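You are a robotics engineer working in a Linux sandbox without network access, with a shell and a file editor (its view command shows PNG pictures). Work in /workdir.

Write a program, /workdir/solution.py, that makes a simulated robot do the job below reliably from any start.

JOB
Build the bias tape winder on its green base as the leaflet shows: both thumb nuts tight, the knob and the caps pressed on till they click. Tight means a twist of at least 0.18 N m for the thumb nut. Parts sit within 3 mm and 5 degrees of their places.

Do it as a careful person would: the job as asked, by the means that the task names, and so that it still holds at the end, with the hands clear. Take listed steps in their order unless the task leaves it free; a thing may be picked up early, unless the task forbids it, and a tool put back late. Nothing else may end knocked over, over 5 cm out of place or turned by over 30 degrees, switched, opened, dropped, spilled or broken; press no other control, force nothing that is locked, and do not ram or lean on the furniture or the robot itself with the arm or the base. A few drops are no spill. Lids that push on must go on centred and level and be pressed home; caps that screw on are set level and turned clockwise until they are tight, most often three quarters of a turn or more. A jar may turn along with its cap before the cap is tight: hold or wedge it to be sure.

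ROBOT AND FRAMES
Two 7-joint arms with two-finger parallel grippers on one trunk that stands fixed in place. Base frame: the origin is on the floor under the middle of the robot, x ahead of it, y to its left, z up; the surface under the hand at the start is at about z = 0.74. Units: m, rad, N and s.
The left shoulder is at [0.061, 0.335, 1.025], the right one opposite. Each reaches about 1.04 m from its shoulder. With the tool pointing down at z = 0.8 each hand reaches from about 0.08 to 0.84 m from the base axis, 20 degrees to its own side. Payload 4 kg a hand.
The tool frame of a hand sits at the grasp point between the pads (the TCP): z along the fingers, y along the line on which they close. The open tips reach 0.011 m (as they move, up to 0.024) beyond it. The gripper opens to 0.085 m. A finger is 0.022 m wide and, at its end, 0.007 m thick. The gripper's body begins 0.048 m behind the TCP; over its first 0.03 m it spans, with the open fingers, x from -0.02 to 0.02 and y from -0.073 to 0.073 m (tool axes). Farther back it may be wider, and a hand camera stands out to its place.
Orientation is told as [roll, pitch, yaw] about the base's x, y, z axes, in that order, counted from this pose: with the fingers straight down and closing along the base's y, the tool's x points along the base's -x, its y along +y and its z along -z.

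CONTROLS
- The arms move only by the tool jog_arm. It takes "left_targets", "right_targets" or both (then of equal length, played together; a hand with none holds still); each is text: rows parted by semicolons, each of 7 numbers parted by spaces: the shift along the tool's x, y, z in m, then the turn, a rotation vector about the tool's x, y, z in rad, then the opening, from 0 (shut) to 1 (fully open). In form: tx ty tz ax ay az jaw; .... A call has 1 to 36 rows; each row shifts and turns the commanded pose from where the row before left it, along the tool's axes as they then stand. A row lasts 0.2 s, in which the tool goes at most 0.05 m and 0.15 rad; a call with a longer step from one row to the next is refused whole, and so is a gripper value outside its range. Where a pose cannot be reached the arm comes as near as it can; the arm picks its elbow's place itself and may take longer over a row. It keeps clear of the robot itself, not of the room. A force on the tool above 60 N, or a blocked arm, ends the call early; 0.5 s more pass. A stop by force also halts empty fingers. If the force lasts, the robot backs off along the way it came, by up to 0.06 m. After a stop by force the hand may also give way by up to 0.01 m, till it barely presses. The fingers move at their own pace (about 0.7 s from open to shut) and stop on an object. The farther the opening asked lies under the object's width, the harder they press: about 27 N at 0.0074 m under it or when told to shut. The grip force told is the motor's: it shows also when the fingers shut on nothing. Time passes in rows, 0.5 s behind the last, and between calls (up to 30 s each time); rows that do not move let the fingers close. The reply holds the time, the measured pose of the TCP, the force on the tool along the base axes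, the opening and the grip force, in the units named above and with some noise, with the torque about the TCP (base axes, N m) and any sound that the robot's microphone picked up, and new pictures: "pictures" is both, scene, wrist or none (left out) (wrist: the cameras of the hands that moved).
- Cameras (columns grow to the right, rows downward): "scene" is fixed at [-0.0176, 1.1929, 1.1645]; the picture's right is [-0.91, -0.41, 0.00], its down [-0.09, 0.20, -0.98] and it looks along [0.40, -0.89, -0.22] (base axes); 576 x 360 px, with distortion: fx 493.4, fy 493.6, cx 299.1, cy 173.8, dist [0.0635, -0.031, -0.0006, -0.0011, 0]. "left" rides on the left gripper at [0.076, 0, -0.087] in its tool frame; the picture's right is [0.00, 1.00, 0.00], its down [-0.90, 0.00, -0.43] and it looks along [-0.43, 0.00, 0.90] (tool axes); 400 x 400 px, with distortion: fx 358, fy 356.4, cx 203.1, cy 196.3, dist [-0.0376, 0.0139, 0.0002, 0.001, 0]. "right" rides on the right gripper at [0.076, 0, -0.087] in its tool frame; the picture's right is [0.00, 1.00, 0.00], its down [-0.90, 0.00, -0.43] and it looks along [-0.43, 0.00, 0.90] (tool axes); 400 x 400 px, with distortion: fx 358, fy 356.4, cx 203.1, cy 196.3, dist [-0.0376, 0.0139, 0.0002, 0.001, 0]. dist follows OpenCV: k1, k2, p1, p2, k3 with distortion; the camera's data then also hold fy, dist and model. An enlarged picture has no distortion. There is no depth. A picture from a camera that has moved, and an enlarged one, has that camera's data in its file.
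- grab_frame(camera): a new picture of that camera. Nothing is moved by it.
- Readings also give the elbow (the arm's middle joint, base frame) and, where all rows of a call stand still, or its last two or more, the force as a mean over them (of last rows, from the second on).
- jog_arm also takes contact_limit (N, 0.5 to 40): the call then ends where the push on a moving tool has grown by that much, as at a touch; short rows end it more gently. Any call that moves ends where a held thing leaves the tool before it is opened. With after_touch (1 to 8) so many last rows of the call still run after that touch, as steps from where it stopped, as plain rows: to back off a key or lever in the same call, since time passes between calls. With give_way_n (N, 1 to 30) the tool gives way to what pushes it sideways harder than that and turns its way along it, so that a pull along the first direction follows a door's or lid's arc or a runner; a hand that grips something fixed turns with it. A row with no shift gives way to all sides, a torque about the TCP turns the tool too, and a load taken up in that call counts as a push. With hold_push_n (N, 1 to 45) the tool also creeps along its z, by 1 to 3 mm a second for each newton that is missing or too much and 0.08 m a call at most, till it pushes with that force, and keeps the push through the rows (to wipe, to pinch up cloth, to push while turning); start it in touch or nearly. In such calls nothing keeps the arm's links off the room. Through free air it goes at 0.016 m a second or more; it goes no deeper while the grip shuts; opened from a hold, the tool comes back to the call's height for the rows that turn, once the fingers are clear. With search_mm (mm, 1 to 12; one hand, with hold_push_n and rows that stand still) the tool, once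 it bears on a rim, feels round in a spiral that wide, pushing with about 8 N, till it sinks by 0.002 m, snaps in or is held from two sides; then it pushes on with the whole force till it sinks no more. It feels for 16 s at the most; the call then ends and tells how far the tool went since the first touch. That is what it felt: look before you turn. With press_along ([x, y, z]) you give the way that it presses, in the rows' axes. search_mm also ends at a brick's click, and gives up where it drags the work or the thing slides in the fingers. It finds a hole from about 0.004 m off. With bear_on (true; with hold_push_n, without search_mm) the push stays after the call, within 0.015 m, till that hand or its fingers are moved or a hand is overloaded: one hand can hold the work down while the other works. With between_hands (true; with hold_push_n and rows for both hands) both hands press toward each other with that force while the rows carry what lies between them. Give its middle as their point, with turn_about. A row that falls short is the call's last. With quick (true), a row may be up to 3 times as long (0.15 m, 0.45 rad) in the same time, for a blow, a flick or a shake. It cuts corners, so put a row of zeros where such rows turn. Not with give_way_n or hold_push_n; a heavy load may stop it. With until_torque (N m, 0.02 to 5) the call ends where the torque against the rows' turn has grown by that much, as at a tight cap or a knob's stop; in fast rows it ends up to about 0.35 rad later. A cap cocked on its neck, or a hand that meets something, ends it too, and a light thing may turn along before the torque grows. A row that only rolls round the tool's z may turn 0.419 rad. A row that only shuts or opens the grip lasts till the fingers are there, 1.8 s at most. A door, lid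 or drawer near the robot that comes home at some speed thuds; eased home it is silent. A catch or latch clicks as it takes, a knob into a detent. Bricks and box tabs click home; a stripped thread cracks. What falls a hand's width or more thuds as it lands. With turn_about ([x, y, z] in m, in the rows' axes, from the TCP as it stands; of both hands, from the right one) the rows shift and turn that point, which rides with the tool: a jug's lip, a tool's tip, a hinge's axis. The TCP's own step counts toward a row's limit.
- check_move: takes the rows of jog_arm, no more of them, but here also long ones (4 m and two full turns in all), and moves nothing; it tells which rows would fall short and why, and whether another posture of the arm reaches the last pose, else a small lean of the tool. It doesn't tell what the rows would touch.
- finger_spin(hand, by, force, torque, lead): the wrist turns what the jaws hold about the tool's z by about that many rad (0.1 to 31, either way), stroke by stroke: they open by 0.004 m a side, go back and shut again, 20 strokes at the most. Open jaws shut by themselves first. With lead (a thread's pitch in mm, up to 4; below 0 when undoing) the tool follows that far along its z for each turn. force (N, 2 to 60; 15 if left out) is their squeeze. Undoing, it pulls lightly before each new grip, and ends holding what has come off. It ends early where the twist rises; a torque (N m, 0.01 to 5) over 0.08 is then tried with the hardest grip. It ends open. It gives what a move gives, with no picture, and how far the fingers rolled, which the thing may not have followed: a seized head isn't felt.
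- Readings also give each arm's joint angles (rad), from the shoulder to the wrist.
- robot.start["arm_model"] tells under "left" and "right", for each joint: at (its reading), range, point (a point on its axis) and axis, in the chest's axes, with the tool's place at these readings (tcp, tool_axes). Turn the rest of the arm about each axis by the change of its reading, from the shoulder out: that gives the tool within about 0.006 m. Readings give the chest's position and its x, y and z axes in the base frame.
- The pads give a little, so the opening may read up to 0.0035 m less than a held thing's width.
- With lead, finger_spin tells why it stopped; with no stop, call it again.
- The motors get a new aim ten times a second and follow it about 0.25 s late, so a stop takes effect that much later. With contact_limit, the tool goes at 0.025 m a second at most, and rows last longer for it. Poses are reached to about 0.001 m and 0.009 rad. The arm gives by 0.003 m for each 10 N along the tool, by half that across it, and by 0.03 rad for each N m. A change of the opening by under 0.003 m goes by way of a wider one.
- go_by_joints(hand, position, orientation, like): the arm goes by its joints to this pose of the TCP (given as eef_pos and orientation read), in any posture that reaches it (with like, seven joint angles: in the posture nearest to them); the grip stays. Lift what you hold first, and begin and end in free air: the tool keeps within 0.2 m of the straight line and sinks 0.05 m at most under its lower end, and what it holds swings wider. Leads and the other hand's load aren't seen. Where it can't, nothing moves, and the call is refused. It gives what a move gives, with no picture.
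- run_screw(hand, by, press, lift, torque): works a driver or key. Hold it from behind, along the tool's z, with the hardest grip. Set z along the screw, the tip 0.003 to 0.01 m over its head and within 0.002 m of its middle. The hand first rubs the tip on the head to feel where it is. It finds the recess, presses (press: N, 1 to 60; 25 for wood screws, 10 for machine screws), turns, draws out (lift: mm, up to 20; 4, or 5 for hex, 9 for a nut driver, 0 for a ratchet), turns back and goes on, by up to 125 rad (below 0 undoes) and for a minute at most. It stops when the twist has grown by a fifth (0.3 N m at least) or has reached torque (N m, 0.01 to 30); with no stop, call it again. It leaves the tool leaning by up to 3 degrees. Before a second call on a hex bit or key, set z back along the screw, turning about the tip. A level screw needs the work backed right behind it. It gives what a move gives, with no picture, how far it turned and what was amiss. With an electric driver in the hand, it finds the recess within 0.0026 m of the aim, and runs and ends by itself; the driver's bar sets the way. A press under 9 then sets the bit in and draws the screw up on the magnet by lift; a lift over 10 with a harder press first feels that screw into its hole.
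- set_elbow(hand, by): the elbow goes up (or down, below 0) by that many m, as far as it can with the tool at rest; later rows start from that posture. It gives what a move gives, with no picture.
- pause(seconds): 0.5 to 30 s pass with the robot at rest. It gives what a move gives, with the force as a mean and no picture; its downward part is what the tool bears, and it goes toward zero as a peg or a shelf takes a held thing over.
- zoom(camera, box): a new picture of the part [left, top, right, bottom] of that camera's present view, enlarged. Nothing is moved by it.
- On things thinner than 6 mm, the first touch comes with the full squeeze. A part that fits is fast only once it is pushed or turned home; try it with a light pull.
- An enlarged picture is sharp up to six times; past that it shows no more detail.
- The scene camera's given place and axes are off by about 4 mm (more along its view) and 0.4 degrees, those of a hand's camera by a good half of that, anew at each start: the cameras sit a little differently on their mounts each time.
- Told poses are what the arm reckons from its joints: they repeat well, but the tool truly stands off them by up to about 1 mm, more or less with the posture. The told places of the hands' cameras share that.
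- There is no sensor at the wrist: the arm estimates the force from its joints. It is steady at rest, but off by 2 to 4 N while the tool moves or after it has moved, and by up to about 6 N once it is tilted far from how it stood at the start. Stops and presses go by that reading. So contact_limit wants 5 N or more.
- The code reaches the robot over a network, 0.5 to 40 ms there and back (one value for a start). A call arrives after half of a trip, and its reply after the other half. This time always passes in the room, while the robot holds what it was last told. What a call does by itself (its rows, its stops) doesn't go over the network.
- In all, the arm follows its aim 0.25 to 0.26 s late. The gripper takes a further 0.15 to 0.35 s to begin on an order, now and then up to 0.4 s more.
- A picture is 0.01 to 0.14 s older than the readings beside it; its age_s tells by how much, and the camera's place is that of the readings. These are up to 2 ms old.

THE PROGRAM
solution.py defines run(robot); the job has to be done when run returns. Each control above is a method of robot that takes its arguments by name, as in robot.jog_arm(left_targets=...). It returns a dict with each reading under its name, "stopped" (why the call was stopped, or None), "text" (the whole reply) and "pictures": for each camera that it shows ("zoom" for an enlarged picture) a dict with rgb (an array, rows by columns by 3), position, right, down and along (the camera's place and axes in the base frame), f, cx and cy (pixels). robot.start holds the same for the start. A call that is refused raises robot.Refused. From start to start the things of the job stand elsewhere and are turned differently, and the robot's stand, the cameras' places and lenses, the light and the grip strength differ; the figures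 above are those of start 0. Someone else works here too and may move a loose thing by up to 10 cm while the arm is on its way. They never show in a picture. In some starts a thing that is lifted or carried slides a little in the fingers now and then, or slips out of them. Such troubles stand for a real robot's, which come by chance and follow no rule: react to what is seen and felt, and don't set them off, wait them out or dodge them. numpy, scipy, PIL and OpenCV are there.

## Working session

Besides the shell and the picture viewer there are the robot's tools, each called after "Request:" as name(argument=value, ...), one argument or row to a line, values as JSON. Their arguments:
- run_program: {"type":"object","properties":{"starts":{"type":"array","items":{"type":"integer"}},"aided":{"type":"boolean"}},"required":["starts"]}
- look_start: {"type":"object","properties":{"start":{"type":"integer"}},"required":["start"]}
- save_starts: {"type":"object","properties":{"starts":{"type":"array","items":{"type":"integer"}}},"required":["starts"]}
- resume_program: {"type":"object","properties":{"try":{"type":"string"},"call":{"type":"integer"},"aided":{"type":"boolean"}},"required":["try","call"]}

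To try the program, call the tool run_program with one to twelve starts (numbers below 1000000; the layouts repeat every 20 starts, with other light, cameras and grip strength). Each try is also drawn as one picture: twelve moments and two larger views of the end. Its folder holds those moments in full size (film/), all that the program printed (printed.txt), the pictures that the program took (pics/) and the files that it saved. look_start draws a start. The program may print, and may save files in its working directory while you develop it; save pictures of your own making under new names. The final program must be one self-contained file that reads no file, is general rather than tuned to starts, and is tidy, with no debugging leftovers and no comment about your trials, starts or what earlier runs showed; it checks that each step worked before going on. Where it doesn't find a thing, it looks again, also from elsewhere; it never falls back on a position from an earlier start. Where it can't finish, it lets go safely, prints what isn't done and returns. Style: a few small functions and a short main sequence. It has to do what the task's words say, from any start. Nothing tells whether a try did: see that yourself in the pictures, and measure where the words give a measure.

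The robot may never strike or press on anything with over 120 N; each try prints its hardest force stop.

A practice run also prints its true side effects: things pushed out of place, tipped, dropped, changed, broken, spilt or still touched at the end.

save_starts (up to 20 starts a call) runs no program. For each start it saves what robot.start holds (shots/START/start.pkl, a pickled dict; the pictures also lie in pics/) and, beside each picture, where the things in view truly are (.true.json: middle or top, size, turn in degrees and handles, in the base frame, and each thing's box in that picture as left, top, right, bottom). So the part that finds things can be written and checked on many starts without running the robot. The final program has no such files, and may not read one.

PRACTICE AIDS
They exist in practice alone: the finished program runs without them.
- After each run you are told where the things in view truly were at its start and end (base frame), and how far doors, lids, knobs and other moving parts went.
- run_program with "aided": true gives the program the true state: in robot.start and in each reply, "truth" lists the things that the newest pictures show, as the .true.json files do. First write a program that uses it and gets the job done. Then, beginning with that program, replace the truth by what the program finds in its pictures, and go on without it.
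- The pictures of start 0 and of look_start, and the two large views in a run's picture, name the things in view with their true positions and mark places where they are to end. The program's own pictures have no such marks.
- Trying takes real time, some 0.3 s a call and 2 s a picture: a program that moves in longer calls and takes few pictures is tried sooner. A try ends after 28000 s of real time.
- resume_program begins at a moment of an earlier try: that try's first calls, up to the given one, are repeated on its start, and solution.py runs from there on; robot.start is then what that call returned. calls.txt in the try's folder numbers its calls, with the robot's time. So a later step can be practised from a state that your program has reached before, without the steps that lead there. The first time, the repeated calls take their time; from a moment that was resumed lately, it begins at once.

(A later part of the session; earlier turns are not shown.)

```bash
cd /workdir && ls && cat build.sh && cat hooks.py && cat exp.py | head -50 && wc -l src/*
```

```text
ba0.py
build.sh
dev.py
ed.py
exp.py
hooks.py
lib0.py
m8.pkl
m9.pkl
montage.py
ortho0.py
pics
runs
shots
solution.py
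src
src_old
src_v2
start0
t1.py
t10.py
t11.py
t12.py
t13.py
t14.py
t15.py
t16.py
t17.py
t18.py
t19.py
t2.py
t20.py
t3.py
t4.py
t5.py
t6.py
t7.py
t8.py
t9.py
v
cat src/p*.py hooks.py exp.py > solution.py && python -c "
import ast;ast.parse(open('/workdir/solution.py').read())"

# ---- development hooks
import pickle, time, traceback, os
np.set_printoptions(precision=2,suppress=True,linewidth=170)
LOG=[]; TAG=['']; TR=open('trace.txt','w'); CALLS=[0]; CLOCK=[0]; TRUTH=[None]; T0=time.time()
def six(T): return np.r_[T[:3,3]*1e3,Rotation.from_matrix(T[:3,:3]).as_euler('xyz',degrees=True)].round(1)
def log(*a): print('%4d %6.1f'%(CALLS[0],CLOCK[0]),*[('%.2f'%x if isinstance(x,(float,np.floating)) else x) for x in a],file=TR,flush=True)
class Spy:
    def __init__(s,r): s.r=r; s.start=r.start; s.Refused=r.Refused
    def __getattr__(s,n):
        f=getattr(s.r,n)
        def g(**k):
            CALLS[0]+=1
            try: o=f(**k)
            except s.Refused as e: log('  REFUSED',n,e); raise
            CLOCK[0]=o.get('clock',CLOCK[0])
            if 'truth' in o: TRUTH[0]=o['truth']
            ex=[l for l in o['text'].split('\n') if not l.startswith(('left_','right_','clock','chest','left joints','right joints','stops so','truth'))]
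            if n not in('zoom','grab_frame','check_move') and (ex or o['stopped'] or (n=='go_by_joints' and CALLS[0]>3)):
                h=k.get('hand') or ('left' if 'left_targets' in k else 'right')
                log('  >',n,{a:b for a,b in k.items() if not a.endswith('targets') and a not in('like','position','orientation')},'z %.1f'%(o[h+'_eef_pos'][2]*1e3),'F',o[h+'_force'],'T',o[h+'_torque'],'gap',o[h+'_finger_gap']*1e3,o[h+'_finger_force'],' | '.join(ex).replace('the force on the tool changed by as much as was asked','CONTACT').replace("; the commanded pose now lies on the row's line, as far along as the tool got",'')[:400])
            return o
        return g
_print=print
def print(*a,**k):
    if 'file' not in k: log('!!',*a)
    _print(*a,**k)
_look=Arm.look
def look_(self,*a,**k):
    v=_look(self,*a,**k)
    LOG.append(dict(tag=TAG[0]+'/'+traceback.extract_stack()[-2].name,arm=self.name,pose=self.pose,gap=self.gap,mount=self.mount,told=v.told,f=v.f,c=v.centre,rgb=v.rgb,clock=CLOCK[0],call=CALLS[0],kit=self.kit,held=self.held,truth=TRUTH[0],fits=[],things=[(t.kind.name,t.place) for t in BENCH[0].things]))
    v.index=len(LOG)-1
    return v
Arm.look=look_
def truth_near(l,n,c):
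    T=[t for t in (l['truth'] or []) if (n in t['name'])]
    return min(T,key=lambda t:norm(c-t['centre'])) if T else None
_fit=fit
def fit(views,shape,guess,*a,**k):
    P=_fit(views,shape,guess,*a,**k); v=views[0]
    if traceback.extract_stack()[-2].name not in('spot','locate'):
        n=[n for n,s in SHAPES.items() if s is shape][0]; ag=v.agreement(shape,P); l=LOG[v.index]; l['fits'].append((n,guess,P))
        c=apply(P,shape.middle); t=truth_near(l,n,c)
        if l['held'] is not None: guess=l['pose']@l['held']
        log('  fit',v.index,l['tag'].split('/')[1],l['arm'][0],'agr %.2f'%ag,'d',np.r_[(P-guess)[:3,3]@l['pose'][:3,:3]*1e3,np.degrees(turn_of(P@inv(guess))@l['pose'][:3,:3])].round(1),*(('err',((c-t['centre'])@l['pose'][:3,:3]*1e3).round(1),'tilt',t['tilt']) if t else ()))
    return P
_locate=locate
def locate(views,part):
    P=_locate(views,part); sh=part.kind.shape; c=apply(P,sh.middle); t=truth_near(LOG[-1],part.kind.name,c)
    for v in views: LOG[v.index]['fits'].append((part.kind.name,part.place,P))
    log('  locate',views[0].index,part.kind.name,'from',(part.middle*1e3).round(),'at',(c*1e3).round(),'tilt %.0f'%np.degrees(tilt_of(P)),'agr',np.array([v.agreement(sh,P) for v in views]),*(('err',((c-t['centre'])*1e3).round(1),'tilt',t['tilt']) if t else ()))
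    return P
KINDS={k.name:k for k in (BASE,LEAFLET,FURNITURE)+BIG_KINDS+SMALL_KINDS}; ALLSEATS=list(SEATS); BENCH=[None]
def save_state(b,i):
    st=dict(i=i,calls=CALLS[0],things=[(t.kind.name,t.place,ALLSEATS.index(t.seat) if t.seat else None) for t in b.things],arms=[{k:v for k,v in vars(a).items() if k not in('robot','reply','lens')}|dict(lens={k:v for k,v in a.lens.items() if k!='rgb'}) for a in b.arms])
    STATES[CALLS[0]]=pickle.dumps(st)
STATES={}; RESUME=None; UNTIL=99
_Bench=Bench
def Bench(robot):
    if not RESUME: BENCH[0]=_Bench(robot); return BENCH[0]
    st=pickle.loads(pickle.load(open(f'/workdir/runs/{RESUME[0]}/states.pkl','rb'))[RESUME[1]]); b=_Bench.__new__(_Bench); b.arms=[]; b.examined=[]
    for d in st['arms']:
        a=Arm.__new__(Arm); vars(a).update(d); a.robot=robot; b.arms.append(a)
    b.things=[Thing(KINDS[n],P,None if s is None else ALLSEATS[s]) for n,P,s in st['things']]; CALLS[0]=st['calls']; BENCH[0]=b
    return b
_goal_of=goal_of
def goal_of(b,seat):
    if traceback.extract_stack()[-2].name=='mount': save_state(b,ALLSEATS.index(seat)); log('  state')
    return _goal_of(b,seat)
_mount=mount
def mount(b,seat):
    i=ALLSEATS.index(seat)
    if i>=UNTIL: raise Trouble('until')
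    TAG[0]=f'{i} {seat.kind.name}'; log('=====',i,seat.kind.name,'real %.0f'%(time.time()-T0))
    p=_mount(b,seat); log('mounted',seat.kind.name,six(inv(b.kit)@p.place)); return p
_sink=Arm.sink
def sink_(s,z,f): _sink(s,z,f); log('  sunk short',(s.pose[2,3]-z)*1e3,'F',s.force,'gap',s.gap*1e3,s.reply[s.name+'_finger_force'])
Arm.sink=sink_
_attempt=attempt
def attempt(b,p,seat):
    log('  plan' if seat else '  DETOUR',p.arm.name,p.cost,'leans',np.array([tilt_of(p.part.place@p.grip),tilt_of(p.goal@p.grip)]),'drop %.0f'%(p.drop*1e3),'at',six(p.part.place),'to',six(p.goal)); _attempt(b,p,seat)
_identify=identify
def identify(v,k,t): _identify(v,k,t); log('found',len(t)-3,[six(a.kit)[[0,1,5]] for a in BENCH[0].arms])
_run=run; AFTER=lambda b:None
def run(robot):
    robot=Spy(robot)
    try:
        if RESUME:
            b=Bench(robot)
            for seat in ALLSEATS[sum(bool(t.seat) for t in b.things):UNTIL]:
                part=mount(b,seat)
                if seat.kind is NUT: tighten(b,part)
                if seat.kind in (KNOB,CAP): press_home(b,part)
        else: _run(robot)
        AFTER(BENCH[0])
    except Exception: log(traceback.format_exc()); _print(traceback.format_exc()[-500:])
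    finally: pickle.dump(LOG,open('log.pkl','wb')); pickle.dump(STATES,open('states.pkl','wb'))
def run(robot):
    robot=Spy(robot); t0=time.time()
    rng=np.random.default_rng(int(abs(robot.start['left_eef_pos'][0])*1e6))
    try:
        bench=Bench(robot); find_base(bench); survey(bench)
        for i,seat in enumerate(SEATS):
          try:
            TAG[0]=f'{i} {seat.kind.name}'
            goal=pose(*np.r_[seat.at or (-24,0), seat.foot]*MM)
            parts=[p for p in bench.loose(seat.kind) if not getattr(p,'done',0)]
            if not parts: continue
            part=parts[0]; part.done=1
            plan=best_plan(bench.arms,bench.things,part,seat,goal)
            if not plan: continue
            arm=plan.arm
            try: pick(bench,plan)
            except Lost: raise
            except Trouble:
                plan=best_plan(bench.arms,bench.things,part,seat,goal); arm=plan.arm; pick(bench,plan)
            way=way_over(bench,arm,part,raised(arm.kit@plan.goal@plan.grip,(seat.gates[0]-seat.foot+15)*MM))
            mode=rng.integers(3)
            if mode==1: way=[aloft(w,arm.aim[2,3]+0.048) for w in way]
            P=[arm.aim]
            for w in way: P+=arm.arc(P[-1],w,0.025)
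            rows=arm.rows(way,0.025)
            n=len(rows); k=int(rng.uniform(.15,.5)*n) if mode<2 else int(rng.uniform(.6,.9)*n)
            rows=rows[:k+5]; ops=[arm.opening]*k+[plan.width+0.006]*5; rows+= [STILL]*(k+5-len(rows))
            if len(rows)>36: arm.jog(rows[:-20]); rows=rows[-20:]; ops=ops[-20:]
            r=arm.note(robot.jog_arm(**{arm.name+'_targets':"; ".join(" ".join(f"{v:.6f}" for v in (*row,o/FULL_GAP)) for row,o in zip(rows,ops))}))
            arm.opening=ops[-1]; arm.lose_aim()
            rel=P[min(k+2,n)]@arm.held; arm.held=None
            def mine():
                nm=seat.kind.name.split()[-1] if seat.kind in (KNOB,CAP) else seat.kind.name
                T=[t for t in TRUTH[0] or [] if nm in t['name'] and not any(o is not part and o.kind is seat.kind and norm(o.middle-t['centre'])<0.006 for o in bench.things)]
                return min(T,key=lambda t:norm(t['centre']-rel[:3,3])) if T else None
            overview(bench,arm,*rel[:2,3]); t=mine()
            LOG[-1]['things']=[(o.kind.name,o.place) for o in bench.things if o is not part]; LOG[-1]['rel']=rel
            if not t: robot.grab_frame(camera='scene'); t=mine()
            LOG[-1]['mine']=t
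            log('DROP',seat.kind.name,'mode',mode,'h %.0f'%((rel[2,3]-TABLE_Z)*1e3),'kit',(apply(inv(bench.kit),rel[:3,3])[:2]*1e3).round(),*(('went %.0f'%(norm(t['centre'][:2]-apply(rel,seat.kind.shape.middle)[:2])*1e3),'z',t['centre'][2]*1e3-740,'tilt',t['tilt']) if t else ('GONE',)))
            if t:
                part.place=pose(*(t['centre']-seat.kind.shape.middle*(0,0,1)),yaw=yaw_of(rel))
                if t['tilt']>4 or part.place[2,3]>TABLE_Z+0.004:
                    for tw in (1.2,-1.2):
                        h=pose(*t['centre'][:2],0.9); h=arm.from_polar(*arm.polar(h)[:5],tw)
                        if arm.strain(h)<1.1: arm.travel(h,FULL_GAP); arm.look(np.array(t['centre']),seat.kind.shape.radius+0.03); LOG[-1]['mine']=t
            else: bench.things.remove(part)
          except Trouble as e:
            log('trouble',e); let_go(arm)
    except Exception: log(traceback.format_exc()); print(traceback.format_exc()[-600:])
   83 src/p0_head.py
  165 src/p1_shapes.py
  186 src/p2_vision.py
  107 src/p3_parts.py
  146 src/p4_find.py
  179 src/p5_arm.py
  135 src/p6_plan.py
  405 src/p7_task.py
 1406 total
```

```bash
cd /workdir && cat src/p0* src/p1* src/p2*
```

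```text
"""Builds the bias tape winder on its green base, in the order of the leaflet.

Every part has a small shape model. Fitting its edges to the hand cameras' pictures tells
where it lies, how it sits in the fingers and whether it has gone to its place.
Poses are 4 x 4 matrices. Lengths are in m, except in the shape tables, which are in mm.
"""
import re
from dataclasses import dataclass
from functools import cached_property
from itertools import product

import cv2
import numpy as np
from numpy.linalg import inv, norm
from scipy.spatial.transform import Rotation

MM = 0.001
TURN = 2 * np.pi
TABLE_Z = 0.74
BASE_Z = TABLE_Z + 0.014


class Trouble(Exception):
    """A step did not work out."""


class Lost(Exception):
    """A part is not where it was thought to be."""


# ---------------------------------------------------------------- poses

def pose(x=0.0, y=0.0, z=0.0, roll=0.0, pitch=0.0, yaw=0.0):
    matrix = np.eye(4)
    matrix[:3, :3] = Rotation.from_euler("xyz", [roll, pitch, yaw]).as_matrix()
    matrix[:3, 3] = x, y, z
    return matrix


def apply(matrix, points):
    return np.asarray(points, float) @ matrix[:3, :3].T + matrix[:3, 3]


def nudged(matrix, shift=(0, 0, 0), turn=(0, 0, 0)):
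    """The pose shifted, and turned about its own origin, both along the outer axes."""
    result = matrix.copy()
    result[:3, :3] = Rotation.from_rotvec(turn).as_matrix() @ matrix[:3, :3]
    result[:3, 3] += shift
    return result


def raised(matrix, by):
    return nudged(matrix, (0, 0, by))


def at_height(matrix, z):
    return raised(matrix, z - matrix[2, 3])


def yaw_of(matrix):
    return np.arctan2(matrix[1, 0], matrix[0, 0])


def tilt_of(matrix):
    return np.arccos(np.clip(matrix[2, 2], -1, 1))


def turn_of(matrix):
    return Rotation.from_matrix(matrix[:3, :3]).as_rotvec()


def apart(a, b):
    return norm(a[:3, 3] - b[:3, 3])


def wrapped(angle, period=TURN):
    return (angle + period / 2) % period - period / 2


def unit(vectors):
    return vectors / (norm(vectors, axis=-1, keepdims=True) + 1e-12)


# ---------------------------------------------------------------- shapes

def polygon(corners):
    angles = np.arange(corners) * TURN / corners
    return np.c_[np.cos(angles), np.sin(angles)]


def toothed(teeth):
    """The outline of a module 3 gear with a tooth on its x axis."""
    flank = np.array([-3.7 - 2.3j, -1.6 - 2.05j, 0 - 1.85j, 2.4 - 0.8j]) + 1.5 * teeth
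    rim = np.outer(np.exp(1j * TURN * np.arange(teeth) / teeth), np.r_[flank, flank[::-1].conj()]).ravel()
    return np.c_[rim.real, rim.imag]


def link(x0, radius0, x1, radius1):
    """The outline round two discs on the x axis."""
    ends = np.r_[polygon(16) * radius0 + (x0, 0), polygon(16) * radius1 + (x1, 0)]
    return cv2.convexHull(ends.astype(np.float32))[:, 0].astype(float)


def spread(loop, count):
    """Evenly spaced points on a closed line, and the line's direction at each."""
    sides = np.roll(loop, -1, axis=0) - loop
    starts = np.r_[0, np.cumsum(norm(sides, axis=1))]
    way = (np.arange(count) + 0.5) * starts[-1] / count
    side = np.searchsorted(starts, way) - 1
    along = unit(sides[side])
    return loop[side] + along * (way - starts[side])[:, None], along


class Loft:
    """A solid or a hole: an outline that is scaled by a profile of (scale, z), from the foot up."""

    def __init__(self, outline, profile, at=(0, 0), hole=False):
        self.scales, self.heights = np.array(profile, float).T * MM
        self.at, self.hole = np.array(at) * MM, hole
        self.rings = np.array([np.c_[outline * scale + self.at, np.full(len(outline), z)]
                               for scale, z in zip(self.scales, self.heights)])
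        self.low, self.high = self.rings.min((0, 1)) - MM, self.rings.max((0, 1)) + MM
        rim = spread(outline, 2000)[0]
        self.radii = np.interp(np.linspace(-np.pi, np.pi, 1441), np.arctan2(rim[:, 1], rim[:, 0]),
                               norm(rim, axis=1), period=TURN)

    def holds(self, points, margin):
        """Which points lie more than margin inside."""
        result = np.all((points > self.low) & (points < self.high), axis=-1)
        flat, z = points[result][:, :2] - self.at, points[result][:, 2]
        scales = [np.interp(z + side * margin, self.heights, self.scales, -1, -1) for side in (-1, 1)]
        scale = np.minimum(*scales) if margin > 0 else np.maximum(*scales)
        radius = self.radii[np.rint(np.arctan2(flat[:, 1], flat[:, 0]) * 1440 / TURN).astype(int) + 720]
        result[result] = norm(flat, axis=1) < radius * scale - margin
        return result

    def rims(self):
        for ring in self.rings:
            length = norm(np.roll(ring, 1, axis=0) - ring, axis=1).sum()
            yield spread(ring, int(np.clip(length / (1.5 * MM), 20, 201)))

    def flanks(self, eye):
        """Points and directions on the lines where the side turns away from the eye."""
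        for foot, top in zip(self.rings, self.rings[1:]):
            count = int((top[0, 2] - foot[0, 2]) / (1.5 * MM))
            facing = (np.cross(np.roll(foot, -1, axis=0) - foot, top - foot) * (eye - foot)).sum(1) > 0
            for i in np.flatnonzero(facing != np.roll(facing, 1)) if count else ():
                steps = (np.arange(count)[:, None] + 0.5) / count
                yield foot[i] + steps * (top[i] - foot[i]), np.tile(unit(top[i] - foot[i]), (count, 1))


class Shape:
    """Solids less holes. A part's origin is in the middle of its foot."""

    RAY = np.r_[np.geomspace(0.6, 30, 30), np.arange(34, 130, 4)] * MM

    def __init__(self, *lofts):
        self.lofts = sorted(lofts, key=lambda loft: loft.hole)
        self.rims = [rim for loft in lofts for rim in loft.rims()]
        self.corners = np.concatenate([points for points, _ in self.rims])
        self.low, self.high = self.corners.min(0), self.corners.max(0)
        self.middle, self.size = (self.low + self.high) / 2, self.high - self.low
        self.radius = norm(self.corners - self.middle, axis=1).max()
        grid = np.random.default_rng(0).uniform(self.low, self.high, (3000, 3))
        self.body = grid[self.holds(grid, 0.5 * MM)][:300]
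        walls = [np.linspace(foot, top, int((top - foot)[0, 2] / (4 * MM)) + 1).reshape(-1, 3)
                 for loft in lofts for foot, top in zip(loft.rings, loft.rings[1:])]
        cloud = np.concatenate([self.corners, *walls])
        self.cloud = cloud[np.unique(cloud // (4 * MM), axis=0, return_index=True)[1]]

    def holds(self, points, margin=0.2 * MM):
        inside = np.zeros(points.shape[:-1], bool)
        for loft in self.lofts:
            inside = inside & ~loft.holds(points, -margin) if loft.hole else inside | loft.holds(points, margin)
        return inside

    def hides(self, points, eye):
        rays = points[:, None] + unit(eye - points)[:, None] * self.RAY[:, None]
        return self.holds(rays).any(1)

    def edges(self, eye):
        """Points and directions on the edges that the eye sees."""
        lines = self.rims + [line for loft in self.lofts for line in loft.flanks(eye)]
        points, along = map(np.concatenate, zip(*lines))
        seen = ~self.hides(points, eye) & ~self.holds(points)
        return points[seen], along[seen]


ROUND = polygon(48)
SQUARE = np.array([(1, 1), (-1, 1), (-1, -1), (1, -1)], float)


def turned(*profile, at=(0, 0)):
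    return Loft(ROUND, profile, at)


def bore(radius, top, chamfer=0.0, at=(0, 0), outline=ROUND):
    mouth = [(radius, top - chamfer)] if chamfer else []
    return Loft(outline, [(radius, 0), *mouth, (radius + chamfer, top)], at, hole=True)


def block(x, y, z):
    """A box between the given limits."""
    return Loft(SQUARE * (np.ptp(x) / 2, np.ptp(y) / 2), [(1, z[0]), (1, z[1])], (np.mean(x), np.mean(y)))


def gear(teeth, *hub):
    return Shape(Loft(toothed(teeth), [(1, 0), (1, 10)]), *hub)


def pin(radius, top, at, foot=0):
    return turned((radius, foot), (radius, top - 1.5), (radius - 1, top), at=at)


SQUARE_HUB = turned((11.9, 10), (11.9, 32.6)), Loft(SQUARE, [(8.3, 33), (8.3, 43.5), (6.8, 45)]), bore(5.25, 45)
STUDS, STUD_TOP = [(-142.6, 0), (142.2, 0)], 55.3
SHAFTS, SHAFT_TOPS = [(-67.8, 0), (8.1, 0), (60.1, 0)], (67.3, 45.3, 99.3)
POST, POST_TOP = (107.1, -44), 76.2
CRANK_PIN = (44, 0)

SHAPES = {
    "base": Shape(Loft(SQUARE * (167, 55.6), [(1, -13), (1, -1.2)], at=(0, -6)),
                  *[pin(3.9, STUD_TOP, at) for at in STUDS], *[pin(4.95, top, at) for at, top in zip(SHAFTS, SHAFT_TOPS)],
                  turned((6.9, 0), (6.9, 40.5), at=POST), pin(3, POST_TOP, POST, foot=41),
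                  *[turned((3.95, 0), (3.95, 1.6), at=at) for at in product((-155.2, 155.2), (-50, 38))]),
    "leaflet": Shape(*[block((-215, 215), (0.58 * z - 2, 160), (z, z + 20)) for z in range(0, 260, 20)]),
    "furniture": Shape(block((500, 560), (-10, 330), (95, 130)), block((-540, -480), (-200, 400), (40, 70))),
    "square hub": Shape(*SQUARE_HUB),
    "thrust collar": Shape(turned((10, 0.5), (10, 9.5), (9.5, 10)), bore(5.35, 10, 0.65)),
    "large gear": gear(28, *SQUARE_HUB),
    "idler gear": gear(22, turned((11.9, 10), (11.9, 21.6), (11.5, 22)), bore(5.25, 22)),
    "small gear": gear(12, *SQUARE_HUB),
    "bridge pillar": Shape(turned((9, 0.4), (9, 32.6), (8.6, 33)), bore(4.35, 33, 0.65)),
    "bridge plate": Shape(Loft(link(-138.5, 19, 138.5, 19), [(1, 0), (1, 8)]),
                          *[bore(radius, 8, at=at) for radius, at in zip((4.3, 4.3, 12.4, 5.6, 12.4), STUDS + SHAFTS)]),
    "thumb nut": Shape(turned((8.4, 0), (8.4, 6), (13.1, 6), (13.7, 7), (13.7, 15), (13, 16)), bore(4.3, 16, 0.7)),
    "guide roller": Shape(turned((9.5, 0), (9.5, 2.9), (8, 4.7), (8, 27.3), (9.5, 29.1), (9.5, 32)), bore(3.3, 32, 0.5)),
    "crank arm": Shape(Loft(link(0, 17, 44, 10), [(1, 0), (1, 12.8)]), bore(8.7, 12.8, outline=SQUARE),
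                       pin(3.95, 33, CRANK_PIN, foot=12.8)),
    "lower reel flange": Shape(turned((45, 0), (45, 3.5), (16.4, 3.5), (16.4, 14.5), (14.9, 16)),
                               bore(8.7, 16, outline=SQUARE)),
    "reel core": Shape(turned((20.3, 0.4), (20.3, 24.6), (19.9, 25)), bore(16.9, 25, 0.65)),
    "upper reel flange": Shape(turned((45, 0), (45, 3.5), (11, 3.5), (11, 15.5), (10.5, 16)), bore(5.3, 16, 0.5)),
    "knob": Shape(turned((9.4, 0), (10.6, 3.5), (11.6, 30), (9, 35)), bore(4.5, 20)),
    "cap": Shape(turned((10, 0), (10.9, 1.2), (10.9, 12), (7.9, 16)), bore(5.4, 11)),
}


# ---------------------------------------------------------------- pictures

class View:
    """An enlarged picture, the pose of its camera, and the (shape, pose) of what may block it."""

    def __init__(self, picture, told, mount, screens=()):
        self.told, self.camera, self.screens = told, told @ mount, list(screens)
        self.f, self.centre = picture["f"], np.array([picture["cx"], picture["cy"]])
        self.rgb = picture["rgb"]
        self.tones, self.grains = np.log(self.rgb.astype(np.float32) + 20), {}

    def pixels(self, points):
        local = apply(inv(self.camera), points)
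        return local[..., :2] / np.maximum(local[..., 2:], 0.01) * self.f + self.centre

    def on_level(self, pixels, z):
        """Where the rays through the pixels meet the level plane at z."""
        flat = (pixels - self.centre) / self.f
        rays = flat @ self.camera[:3, :2].T + self.camera[:3, 2]
        return self.camera[:3, 3] + rays * (z - self.camera[2, 3]) / np.minimum(rays[..., 2:], -0.01)

    def pixel_size(self, point):
        return apply(inv(self.camera), point)[2] / self.f

    @staticmethod
    def sample(image, pixels):
        return cv2.remap(image, pixels.astype(np.float32), None, cv2.INTER_LINEAR, borderMode=cv2.BORDER_REPLICATE)

    def sees(self, points):
        pixels = self.pixels(points)
        seen = np.all((pixels > 2) & (pixels < np.array(self.rgb.shape[1::-1]) - 3), axis=1)
        for shape, place in self.screens:
            back = inv(place)
            seen[seen] = ~shape.hides(apply(back, points[seen]), apply(back, self.camera[:3, 3]))
        return seen

    def edges(self, shape, place):
        """The shape's edge points in view, with the directions along and across each edge."""
        eye = self.camera[:3, 3]
        points, along = shape.edges(apply(inv(place), eye))
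        points, along = apply(place, points), along @ place[:3, :3].T
        seen = self.sees(points)
        return points[seen], along[seen], unit(np.cross(along, points - eye))[seen]

    @cached_property
    def tints(self):
        """Brightness, redness and blueness of each pixel, counted from the commonest warm tint: the table's."""
        tints = cv2.transform(cv2.GaussianBlur(self.tones, (0, 0), 1), np.array([[1 / 3] * 3, [1, -1, 0], [0, -1, 1]]))
        some = tints[::14, ::14].reshape(-1, 3)
        warmth = some[:, 1] - some[:, 2]
        warm = some[warmth >= np.median(warmth)]
        alike = np.exp(-(((warm[:, None] - warm) / (0.3, 0.04, 0.07)) ** 2).sum(2))
        return tints - np.average(warm, axis=0, weights=alike[alike.sum(1).argmax()]).astype(np.float32)

    def grain(self, blur):
        """The edge in each pixel, as a vector at twice its angle, in units of the picture's noise."""
        blur = round(max(blur, 0.8), 1)
        if blur not in self.grains:
            tones = cv2.GaussianBlur(self.tones, (0, 0), blur)
            dx, dy = cv2.Scharr(tones, -1, 1, 0), cv2.Scharr(tones, -1, 0, 1)
            parts = [cv2.transform(part, np.ones((1, 3))) for part in (dx * dx - dy * dy, 2 * dx * dy)]
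            self.grains[blur] = cv2.merge(parts) / (np.median(cv2.magnitude(*parts)[::3, ::3]) + 1e-6)
        return self.grains[blur]

    def normals(self, points, along):
        """The directions that the grain has on edges that run along these lines."""
        way = unit(self.pixels(points + along * 0.1 * MM) - self.pixels(points))
        return np.c_[way[:, 1] ** 2 - way[:, 0] ** 2, -2 * way[:, 0] * way[:, 1]][:, None]

    def edge_offsets(self, points, along, across, span):
        """How far across from each point the picture has an edge, and how clear it is (0 to 1)."""
        pixel = self.pixel_size(points.mean(0))
        span = max(span, 1.2 * pixel)
        offsets = np.linspace(-2.5, 2.5, 31) * span
        grain = self.sample(self.grain(span / pixel / 4), self.pixels(points[:, None] + across[:, None] * offsets[:, None]))
        slope = np.sqrt(np.maximum(3 * (grain * self.normals(points, along)).sum(2) - 2 * norm(grain, axis=2), 0))
        left, mid, right = slope[:, :-2], slope[:, 1:-1], slope[:, 2:]
        clear = mid ** 2 / (mid ** 2 + 3 * mid + 30) * ((mid >= left) & (mid > right))
        best = np.arange(len(points)), np.argmax(clear * np.exp(-0.5 * (offsets[1:-1] / span) ** 2), axis=1)
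        near = np.exp(-0.5 * ((offsets - offsets[1:-1][best[1], None]) / max(1.5 * pixel, span / 3)) ** 2) * slope ** 4
        return near @ offsets / (near.sum(1) + 1e-9), clear[best]

    def evidence(self, shape, place, shifts=np.zeros((1, 3)), tolerance=0.25 * MM):
        """How well the shape's edges show (0 to 1) for each shift of its pose, and how many edge points are in view."""
        points, along, _ = self.edges(shape, place)
        count = len(points)
        if count < 12:
            return np.zeros(len(shifts)), count
        points, along = points[::count // 250 + 1], along[::count // 250 + 1]
        middle = points.mean(0)
        pixels = self.pixels(points)[:, None] + self.pixels(middle + shifts) - self.pixels(middle)
        grain = self.sample(self.grain(tolerance / self.pixel_size(middle)), pixels)
        size = cv2.magnitude(*cv2.split(grain))
        return (np.maximum(2 * (grain * self.normals(points, along)).sum(2) - size, 0) / (size + 20)).mean(0), count

    def agreement(self, shape, place):
        return self.evidence(shape, place)[0][0]

    def support(self, shape, place, *options):
        """How many edge points show, beyond what shows by chance."""
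        shares, count = self.evidence(shape, place, *options)
        return (shares - 0.25) * count


def level_shifts(reach, pitch):
    steps = np.arange(-int(reach / pitch), int(reach / pitch) + 1) * pitch
    return np.array([(x, y, 0) for x, y in product(steps, steps) if np.hypot(x, y) <= reach])


def search(view, shape, guesses, reach, pitch=0.7 * MM):
    """The pose that agrees best with the view, among the guesses shifted level by up to reach."""
    shifts = level_shifts(reach, pitch)
    scores = np.array([view.evidence(shape, guess, shifts, pitch * 0.6)[0] for guess in guesses])
    guess, shift = np.unravel_index(scores.argmax(), scores.shape)
    return nudged(guesses[guess], shifts[shift])


def triangulate(views, shape, guesses, reach):
    """The guess that the views support best, shifted to where their lines of sight to it meet."""
    shifts = level_shifts(reach, 1.2 * MM)
    scores = np.array([[view.support(shape, guess, shifts, 0.7 * MM) for view in views] for guess in guesses])
    best = scores.max(2).sum(1).argmax()
    eyes = np.array([view.camera[:3, 3] for view in views]) - apply(guesses[best], shape.middle)
    across = [np.eye(3) - np.outer(ray, ray) for ray in unit(shifts[scores[best].argmax(1)] - eyes)]
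    return nudged(guesses[best], np.linalg.solve(sum(across), sum(map(np.dot, across, eyes))))


def robust_step(rows, offsets, weights, span, drift, leeway):
    """The least-squares step that meets the offsets, ignoring outliers and staying within leeway."""
    step = np.zeros(len(leeway))
    for scale in (1.0, 0.6, 0.4, 0.4):
        trust = weights / (1 + ((offsets - rows @ step) / (span * scale)) ** 2) ** 2 / (0.5 * MM) ** 2
        step = np.linalg.solve((rows.T * trust) @ rows + np.diag(leeway ** -2.0),
                               (rows.T * trust) @ offsets - drift / leeway ** 2)
    return step


# Leeways: how far a pose may be shifted along, and turned about, each axis.
ON_LEVEL = np.array([0.01, 0.01, 1e-5, 1e-5, 1e-5, 0.2])
ON_ANY_LEVEL = np.array([0.01, 0.01, 0.01, 1e-5, 1e-5, 0.2])
ANYHOW = np.array([0.01, 0.01, 0.01, 0.2, 0.2, 0.2])
IN_HAND = np.array([0.001, 0.0005, 0.004, 0.002, 0.1, 0.1])
ON_PIN = np.array([0.0005, 0.0005, 0.003, 0.01, 0.01, 0.2])
FROM_AFAR = (2.5, 2, 1.5, 1, 0.7, 0.4, 0.25)  # how far off an edge is looked for, round by round (mm)


def fit(views, shape, guess, leeway=ON_LEVEL, spans=(1.5, 0.8, 0.4, 0.25), frame=np.eye(4)):
    """The pose at which the shape's edges lie on those of the views, within a leeway along the frame's axes."""
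    place, axes = guess, frame[:3, :3]
    for span in np.array(spans) * MM:
        found = []
        for view in views:
            points, along, across = view.edges(shape, place)
            if len(points):
                rows = np.c_[across @ axes, np.cross(points - place[:3, 3], across) @ axes]
                found.append((rows, *view.edge_offsets(points, along, across, span)))
        if found:
            drift = np.r_[(place - guess)[:3, 3] @ axes, turn_of(place @ inv(guess)) @ axes]
            step = robust_step(*map(np.concatenate, zip(*found)), span, drift, leeway)
            place = nudged(place, axes @ step[:3], axes @ step[3:])
    return place


def fit_mount(views, shape, place, spans=(12, 2, 1.5, 1, 0.7, 0.5, 0.4, 0.3)):
    """How the camera truly sits on its mount, and the pose of a shape seen from several sides."""
    mount = np.eye(4)
    leeway = np.r_[ON_LEVEL, [0.002] * 3, [0.004] * 3]
    for span in np.array(spans) * MM:
        found = []
        for view in views:
            view.camera = view.told @ mount
            points, along, across = view.edges(shape, place)
            axes, eye = view.told[:3, :3], view.camera[:3, 3]
            rows = np.c_[across, np.cross(points - place[:3, 3], across),
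                         -across @ axes, -np.cross(points - eye, across) @ axes]
            if span > 5 * MM:
                shift = (search(view, shape, [place], span, 1.2 * MM) - place)[:3, 3]
                found.append((rows, across @ shift, np.full(len(rows), 0.01)))
            elif len(rows):
                found.append((rows, *view.edge_offsets(points, along, across, span)))
        drift = np.r_[np.zeros(6), mount[:3, 3], turn_of(mount)]
        step = robust_step(*map(np.concatenate, zip(*found)), span, drift, leeway)
        place, mount = nudged(place, step[:3], step[3:6]), nudged(mount, step[6:9], step[9:])
    return mount, place
```

```bash
cd /workdir && cat src/p3* src/p4*
```

```text
# ---------------------------------------------------------------- the kit

def tint(bright=(-9, 9), red=(-9, 9), blue=(-9, 9)):
    """The lower and upper limits of a tint."""
    return tuple(np.array([bright, red, blue], float).T)


def grey(*bright):
    return tint(bright, (-0.28, -0.04), (0.08, 0.45))


@dataclass
class Handle:
    """Where the fingers can hold a part (mm)."""
    width: float
    tip: float             # height of the fingertips over the part's foot
    waist: float = 0       # height at which they can hold it from the side, if they can
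    x: float = 0
    ways: int = 24         # from how many sides
    cost: float = 0


@dataclass(eq=False)
class Kind:
    name: str
    tints: list = ()
    handles: list = ()
    topples: tuple = ()    # the tilts at which it can lie once it has fallen over (degrees)
    symmetry: int = 0      # how often in a turn it looks the same; 0 if it is round
    teeth: int = 0
    squeeze: float = 10    # how far under its width the fingers are told to go (mm)

    def __post_init__(self):
        self.shape = SHAPES[self.name]


BASE = Kind("base", [tint(red=(-9, -0.28), blue=(0, 0.35))], symmetry=1)
FURNITURE = Kind("furniture")  # beyond the two ends of the table
LEAFLET = Kind("leaflet", [grey(0.1, 9)])
PLATE = Kind("bridge plate", [grey(-0.3, 9)], [Handle(38, 1.5, x=x, ways=2, cost=abs(x) / 20) for x in (0, -20, 20, -40)],
             symmetry=1)
UPPER_FLANGE = Kind("upper reel flange", [grey(0, 9)], [Handle(22, 5.5)])
LOWER_FLANGE = Kind("lower reel flange", [tint(red=(0.2, 9), blue=(-9, 0.08))], [Handle(32.8, 5.5)], symmetry=4)
LARGE_GEAR = Kind("large gear", [grey(-0.3, 9)], [Handle(23.8, 16, 27)], symmetry=4, teeth=28)
IDLER = Kind("idler gear", [tint(red=(-9, -0.25), blue=(0.38, 9))], [Handle(23.8, 12.5)], symmetry=22, teeth=22)
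SMALL_GEAR = Kind("small gear", [tint(red=(-0.2, 0.2), blue=(-9, -0.25))], [Handle(23.8, 22, 27)], (110,), symmetry=4, teeth=12)
CRANK = Kind("crank arm", [grey(-9, 0.1)], [Handle(34, 2, ways=2), Handle(8, 16, 29, CRANK_PIN[0], cost=2)], (90, -90), symmetry=1)
NUT = Kind("thumb nut", [tint(red=(-9, 0.18), blue=(-9, -0.18)), tint((0.33, 9))], [Handle(27.6, 3, 9.5)], (90, 180))
CORE = Kind("reel core", [tint((-9, dark), (-0.08, 0.12), (-0.15, 0.12)) for dark in (-0.2, -0.4, -0.6)],
            [Handle(40.6, 6, 12.5)], (90,), squeeze=2)
KNOB = Kind("knob", [tint(red=(0.08, 0.3), blue=(-0.25, 0.12))], [Handle(22.4, 8, 19)], (87, 180))
PILLAR = Kind("bridge pillar", [tint((-9, -0.45), (-0.28, -0.02), (0.06, 0.45))], [Handle(18, 6, 16.5)], (90,))
ROLLER = Kind("guide roller", [tint(red=(-0.1, 9), blue=(0.42, 9))], [Handle(18, 2, 16)], (90,))
CAP = Kind("cap", [tint(red=(0.25, 9), blue=(0.12, 9))], [Handle(21.8, 3, 7)], (90, 180))
COLLAR = Kind("thrust collar", [grey(-0.8, 9)], [Handle(20, 2, 5)], (90,))

# The surest to tell come first: what has been found is blotted out before the next kind is looked for.
BIG_KINDS = PLATE, UPPER_FLANGE, LOWER_FLANGE, LARGE_GEAR
SMALL_KINDS = IDLER, CRANK, NUT, SMALL_GEAR, CORE, KNOB, PILLAR, ROLLER, CAP, COLLAR


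@dataclass(eq=False)
class Seat:
    """A part's place on the base (mm)."""
    kind: Kind
    at: tuple              # None for the pin of the crank
    foot: float
    gates: tuple           # the tops of the pins that the part goes over
    yaw: float = 0
    driver: Kind = None    # the part that it has to be in step with,
    ratio: float = 1       # and how far it turns with that


SEATS = [
    *[Seat(COLLAR, at, 0, (top,)) for at, top in zip(SHAFTS, SHAFT_TOPS)],
    Seat(LARGE_GEAR, SHAFTS[0], 10, SHAFT_TOPS[:1]),
    Seat(IDLER, SHAFTS[1], 10, SHAFT_TOPS[1:2], TURN / 44, LARGE_GEAR, -28 / 22),
    Seat(SMALL_GEAR, SHAFTS[2], 10, SHAFT_TOPS[2:], 0, IDLER, -22 / 12),
    *[Seat(PILLAR, at, 0, (STUD_TOP,)) for at in STUDS],
    Seat(PLATE, (0, 0), 33, (SHAFT_TOPS[2], STUD_TOP)),
    *[Seat(NUT, at, 41, (STUD_TOP,)) for at in STUDS],
    Seat(ROLLER, POST, 41, (POST_TOP,)),
    Seat(CRANK, SHAFTS[0], 43, SHAFT_TOPS[:1], driver=LARGE_GEAR),
    Seat(LOWER_FLANGE, SHAFTS[2], 43, SHAFT_TOPS[2:], driver=SMALL_GEAR),
    Seat(KNOB, None, 56.5, (76,), driver=CRANK),
    Seat(CORE, SHAFTS[2], 46.5, SHAFT_TOPS[2:]),
    Seat(UPPER_FLANGE, SHAFTS[2], 71.5, SHAFT_TOPS[2:]),
    Seat(CAP, SHAFTS[0], 57, SHAFT_TOPS[:1]),
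    Seat(CAP, SHAFTS[2], 89, SHAFT_TOPS[2:]),
]


@dataclass(eq=False)
class Thing:
    kind: Kind
    place: np.ndarray
    seat: Seat = None      # where it has been mounted

    @property
    def middle(self):
        return apply(self.place, self.kind.shape.middle)

    @property
    def cloud(self):
        return apply(self.place, self.kind.shape.cloud)


# ---------------------------------------------------------------- finding things in pictures

TABLE_TOP = (-0.448, -0.197), (0.464, 0.42)  # two corners, in the axes of the base that is screwed to it


def unexplained(view, kit, things):
    """The mask of the pixels that show the table top, or something on it that is none of the things."""
    pixels = np.dstack(np.meshgrid(*map(np.arange, view.rgb.shape[1::-1])))
    area = cv2.inRange(apply(inv(kit), view.on_level(pixels, TABLE_Z))[..., :2], *TABLE_TOP) // 255
    for thing in things:
        for loft in thing.kind.shape.lofts if thing.kind is not FURNITURE else ():
            outline = cv2.convexHull(view.pixels(apply(thing.place, loft.rings.reshape(-1, 3))).astype(np.int32))
            cv2.polylines(cv2.fillConvexPoly(area, outline, 0), [outline], True, 0, 3)
    return area


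def tinted(view, kind, area=1):
    """For each tint of the kind, the mask of the pixels in the area that have it."""
    return [cv2.morphologyEx(cv2.inRange(view.tints, low, high) * area, cv2.MORPH_OPEN, np.ones((3, 3)))
            for low, high in kind.tints]


def stray_edges(view, kit, things):
    """The mask of the edges over the table that belong to none of the things."""
    area = unexplained(view, kit, [thing for thing in things if thing.kind is LEAFLET])
    for thing in things:
        for pixel in view.pixels(view.edges(thing.kind.shape, thing.place)[0]) if thing.kind is not LEAFLET else ():
            cv2.circle(area, np.rint(pixel).astype(int), 4, 0, -1)
    return cv2.morphologyEx(area * (norm(view.grain(0), axis=2) > 60), cv2.MORPH_CLOSE, np.ones((7, 7)))


def patches(view, masks, z):
    """The outlines of the patches in the masks, on the level z."""
    return [view.on_level(outline[:, 0], z) for mask in masks
            for outline in cv2.findContours(mask, cv2.RETR_EXTERNAL, cv2.CHAIN_APPROX_NONE)[0] if len(outline) > 25]


def spins(kind, place):
    """The pose turned about the thing's middle, in fine steps till it looks the same again."""
    period = TURN / kind.symmetry if kind.symmetry else 0
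    count = int(period * kind.shape.size[0] / (10 * MM))
    middle = pose(*kind.shape.middle)
    return [place @ middle @ pose(yaw=step * period / (2 * count + 1)) @ inv(middle) for step in range(-count, count + 1)]


def lying(kind, middle, tilt):
    """The poses of a part with its middle at a point, at one tilt and turned every way."""
    count = 37 if kind.symmetry or tilt % 180 else 1
    return [pose(*middle, np.radians(tilt), 0, step * TURN / count) @ pose(*-kind.shape.middle) for step in range(count)]


def set_on(shape, place, level=TABLE_Z):
    """The pose raised or lowered till the shape rests on the level."""
    return raised(place, level - apply(place, shape.corners)[:, 2].min())


def guesses_from(patch, kind, level, topples):
    """The poses in which a thing of this kind could make the patch. A long thing may show one end only."""
    shape = kind.shape
    (x, y), sides, angle = cv2.minAreaRect(patch[:, :2].astype(np.float32))
    narrowest = shape.size.min() if topples else shape.size[1]
    if not (0.4 * shape.size[0] < max(sides) < 2.2 * shape.radius + 0.012 and 0.55 * narrowest < min(sides)):
        return []
    from_middle = pose(*-shape.middle[:2])
    if shape.radius < 0.1:
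        fallen = [set_on(shape, place) for tilt in topples for place in lying(kind, (x, y, 0), tilt)]
        return spins(kind, pose(x, y, level) @ from_middle) + fallen
    yaw, slack = np.radians(angle + 90 * (sides[1] > sides[0])), (shape.size[0] - max(sides)) / 2
    return [pose(x, y, level, yaw=yaw + flip + twist) @ pose(end * slack) @ from_middle
            for flip in (0, np.pi) for end in (-1, 1) for twist in (-0.02, 0, 0.02)]


def in_phase(view, kind, place):
    """The pose of a gear, turned by whole teeth so that its square hub agrees with the view too."""
    if kind.teeth <= kind.symmetry:
        return place
    most = kind.teeth // kind.symmetry // 2
    phases = [place @ pose(yaw=tooth * TURN / kind.teeth) for tooth in range(-most, most + 1)]
    return search(view, SHAPES["square hub"], phases, 0)


def spot(view, kind, masks, level=TABLE_Z, topples=()):
    """Where the masks may cover a thing of this kind: pairs of agreement and pose."""
    for patch in patches(view, masks, level + kind.shape.body[:, 2].mean()):
        guesses = guesses_from(patch, kind, level, topples)
        if guesses:
            place = fit([view], kind.shape, search(view, kind.shape, guesses, 10 * MM, 1.1 * MM), spans=(1.2, 0.7))
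            yield view.agreement(kind.shape, place), place


def locate(views, part):
    """The pose of a part, however it lies, from close pictures taken from several sides."""
    shape, middle, found = part.kind.shape, pose(*part.kind.shape.middle), []
    for tilt in (0, *part.kind.topples):
        place = part.place
        for reach in (25 * MM, 8 * MM):
            guesses = lying(part.kind, apply(place, shape.middle), tilt)
            place = triangulate(views, shape, guesses if shape.radius < 0.1 else [place, place @ pose(yaw=np.pi)], reach)
        found.append((1.1, fit(views, shape, place, ON_ANY_LEVEL)))
        for step in (8, 6, 5, 4, 3, 2):
            turns = np.r_[np.zeros((1, 3)), np.eye(3), -np.eye(3)] * step * MM / shape.radius
            place = triangulate(views, shape, [place @ nudged(middle, turn=turn) @ inv(middle) for turn in turns], 8 * MM)
        found.append((1, fit(views, shape, place, ANYHOW, FROM_AFAR)))
    return max(found, key=lambda pair: pair[0] * sum(view.support(shape, pair[1])[0] for view in views))[1]


def missing(kind, things):
    return sum(seat.kind is kind for seat in SEATS) - sum(thing.kind is kind for thing in things)


def clashes(part, things):
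    """Whether the part would share its room with one of the things."""
    body = apply(part.place, part.kind.shape.body)
    return any(thing.kind.shape.holds(apply(inv(thing.place), body)).mean() > 0.15 for thing in things)


def find_parts(views, kind, kit, things):
    """Adds to the things the parts of this kind that stand upright in the views."""
    found = [pair for view in views for pair in spot(view, kind, tinted(view, kind, unexplained(view, kit, things)))]
    for agreement, place in sorted(found, key=lambda pair: -pair[0]):
        twin = any(thing.kind is kind and apart(thing.place, place) < kind.shape.size[0] for thing in things)
        if missing(kind, things) and agreement > 0.28 and not twin:
            things.append(Thing(kind, place))


def find_leaflet(views, kit, things):
    """Adds the leaflet to the things: its foot is the straight front edge of what is white behind the base."""
    white = [patch for view in views for patch in patches(view, tinted(view, LEAFLET, unexplained(view, kit, things)), TABLE_Z)
             if norm(np.ptp(patch, axis=0)) > 0.06 and patch[:, 0].min() > kit[0, 3] + 0.1]
    if white:
        edges = []
        for yaw in np.arange(-0.3, 0.3, 0.005) + yaw_of(kit):
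            points = apply(pose(yaw=-yaw), np.concatenate(white))
            edges.append((points[points[:, 1] < np.percentile(points[:, 1], 0.3) + 5 * MM], yaw))
        edge, yaw = max(edges, key=lambda pair: len(pair[0]))
        things.append(Thing(LEAFLET, pose(yaw=yaw) @ pose(*(edge.min(0) + edge.max(0)) / 2)))


def identify(views, kit, things):
    for kind in BIG_KINDS:
        find_parts(views, kind, kit, things)
    find_leaflet(views, kit, things)
    for kind in SMALL_KINDS:
        find_parts(views, kind, kit, things)
```

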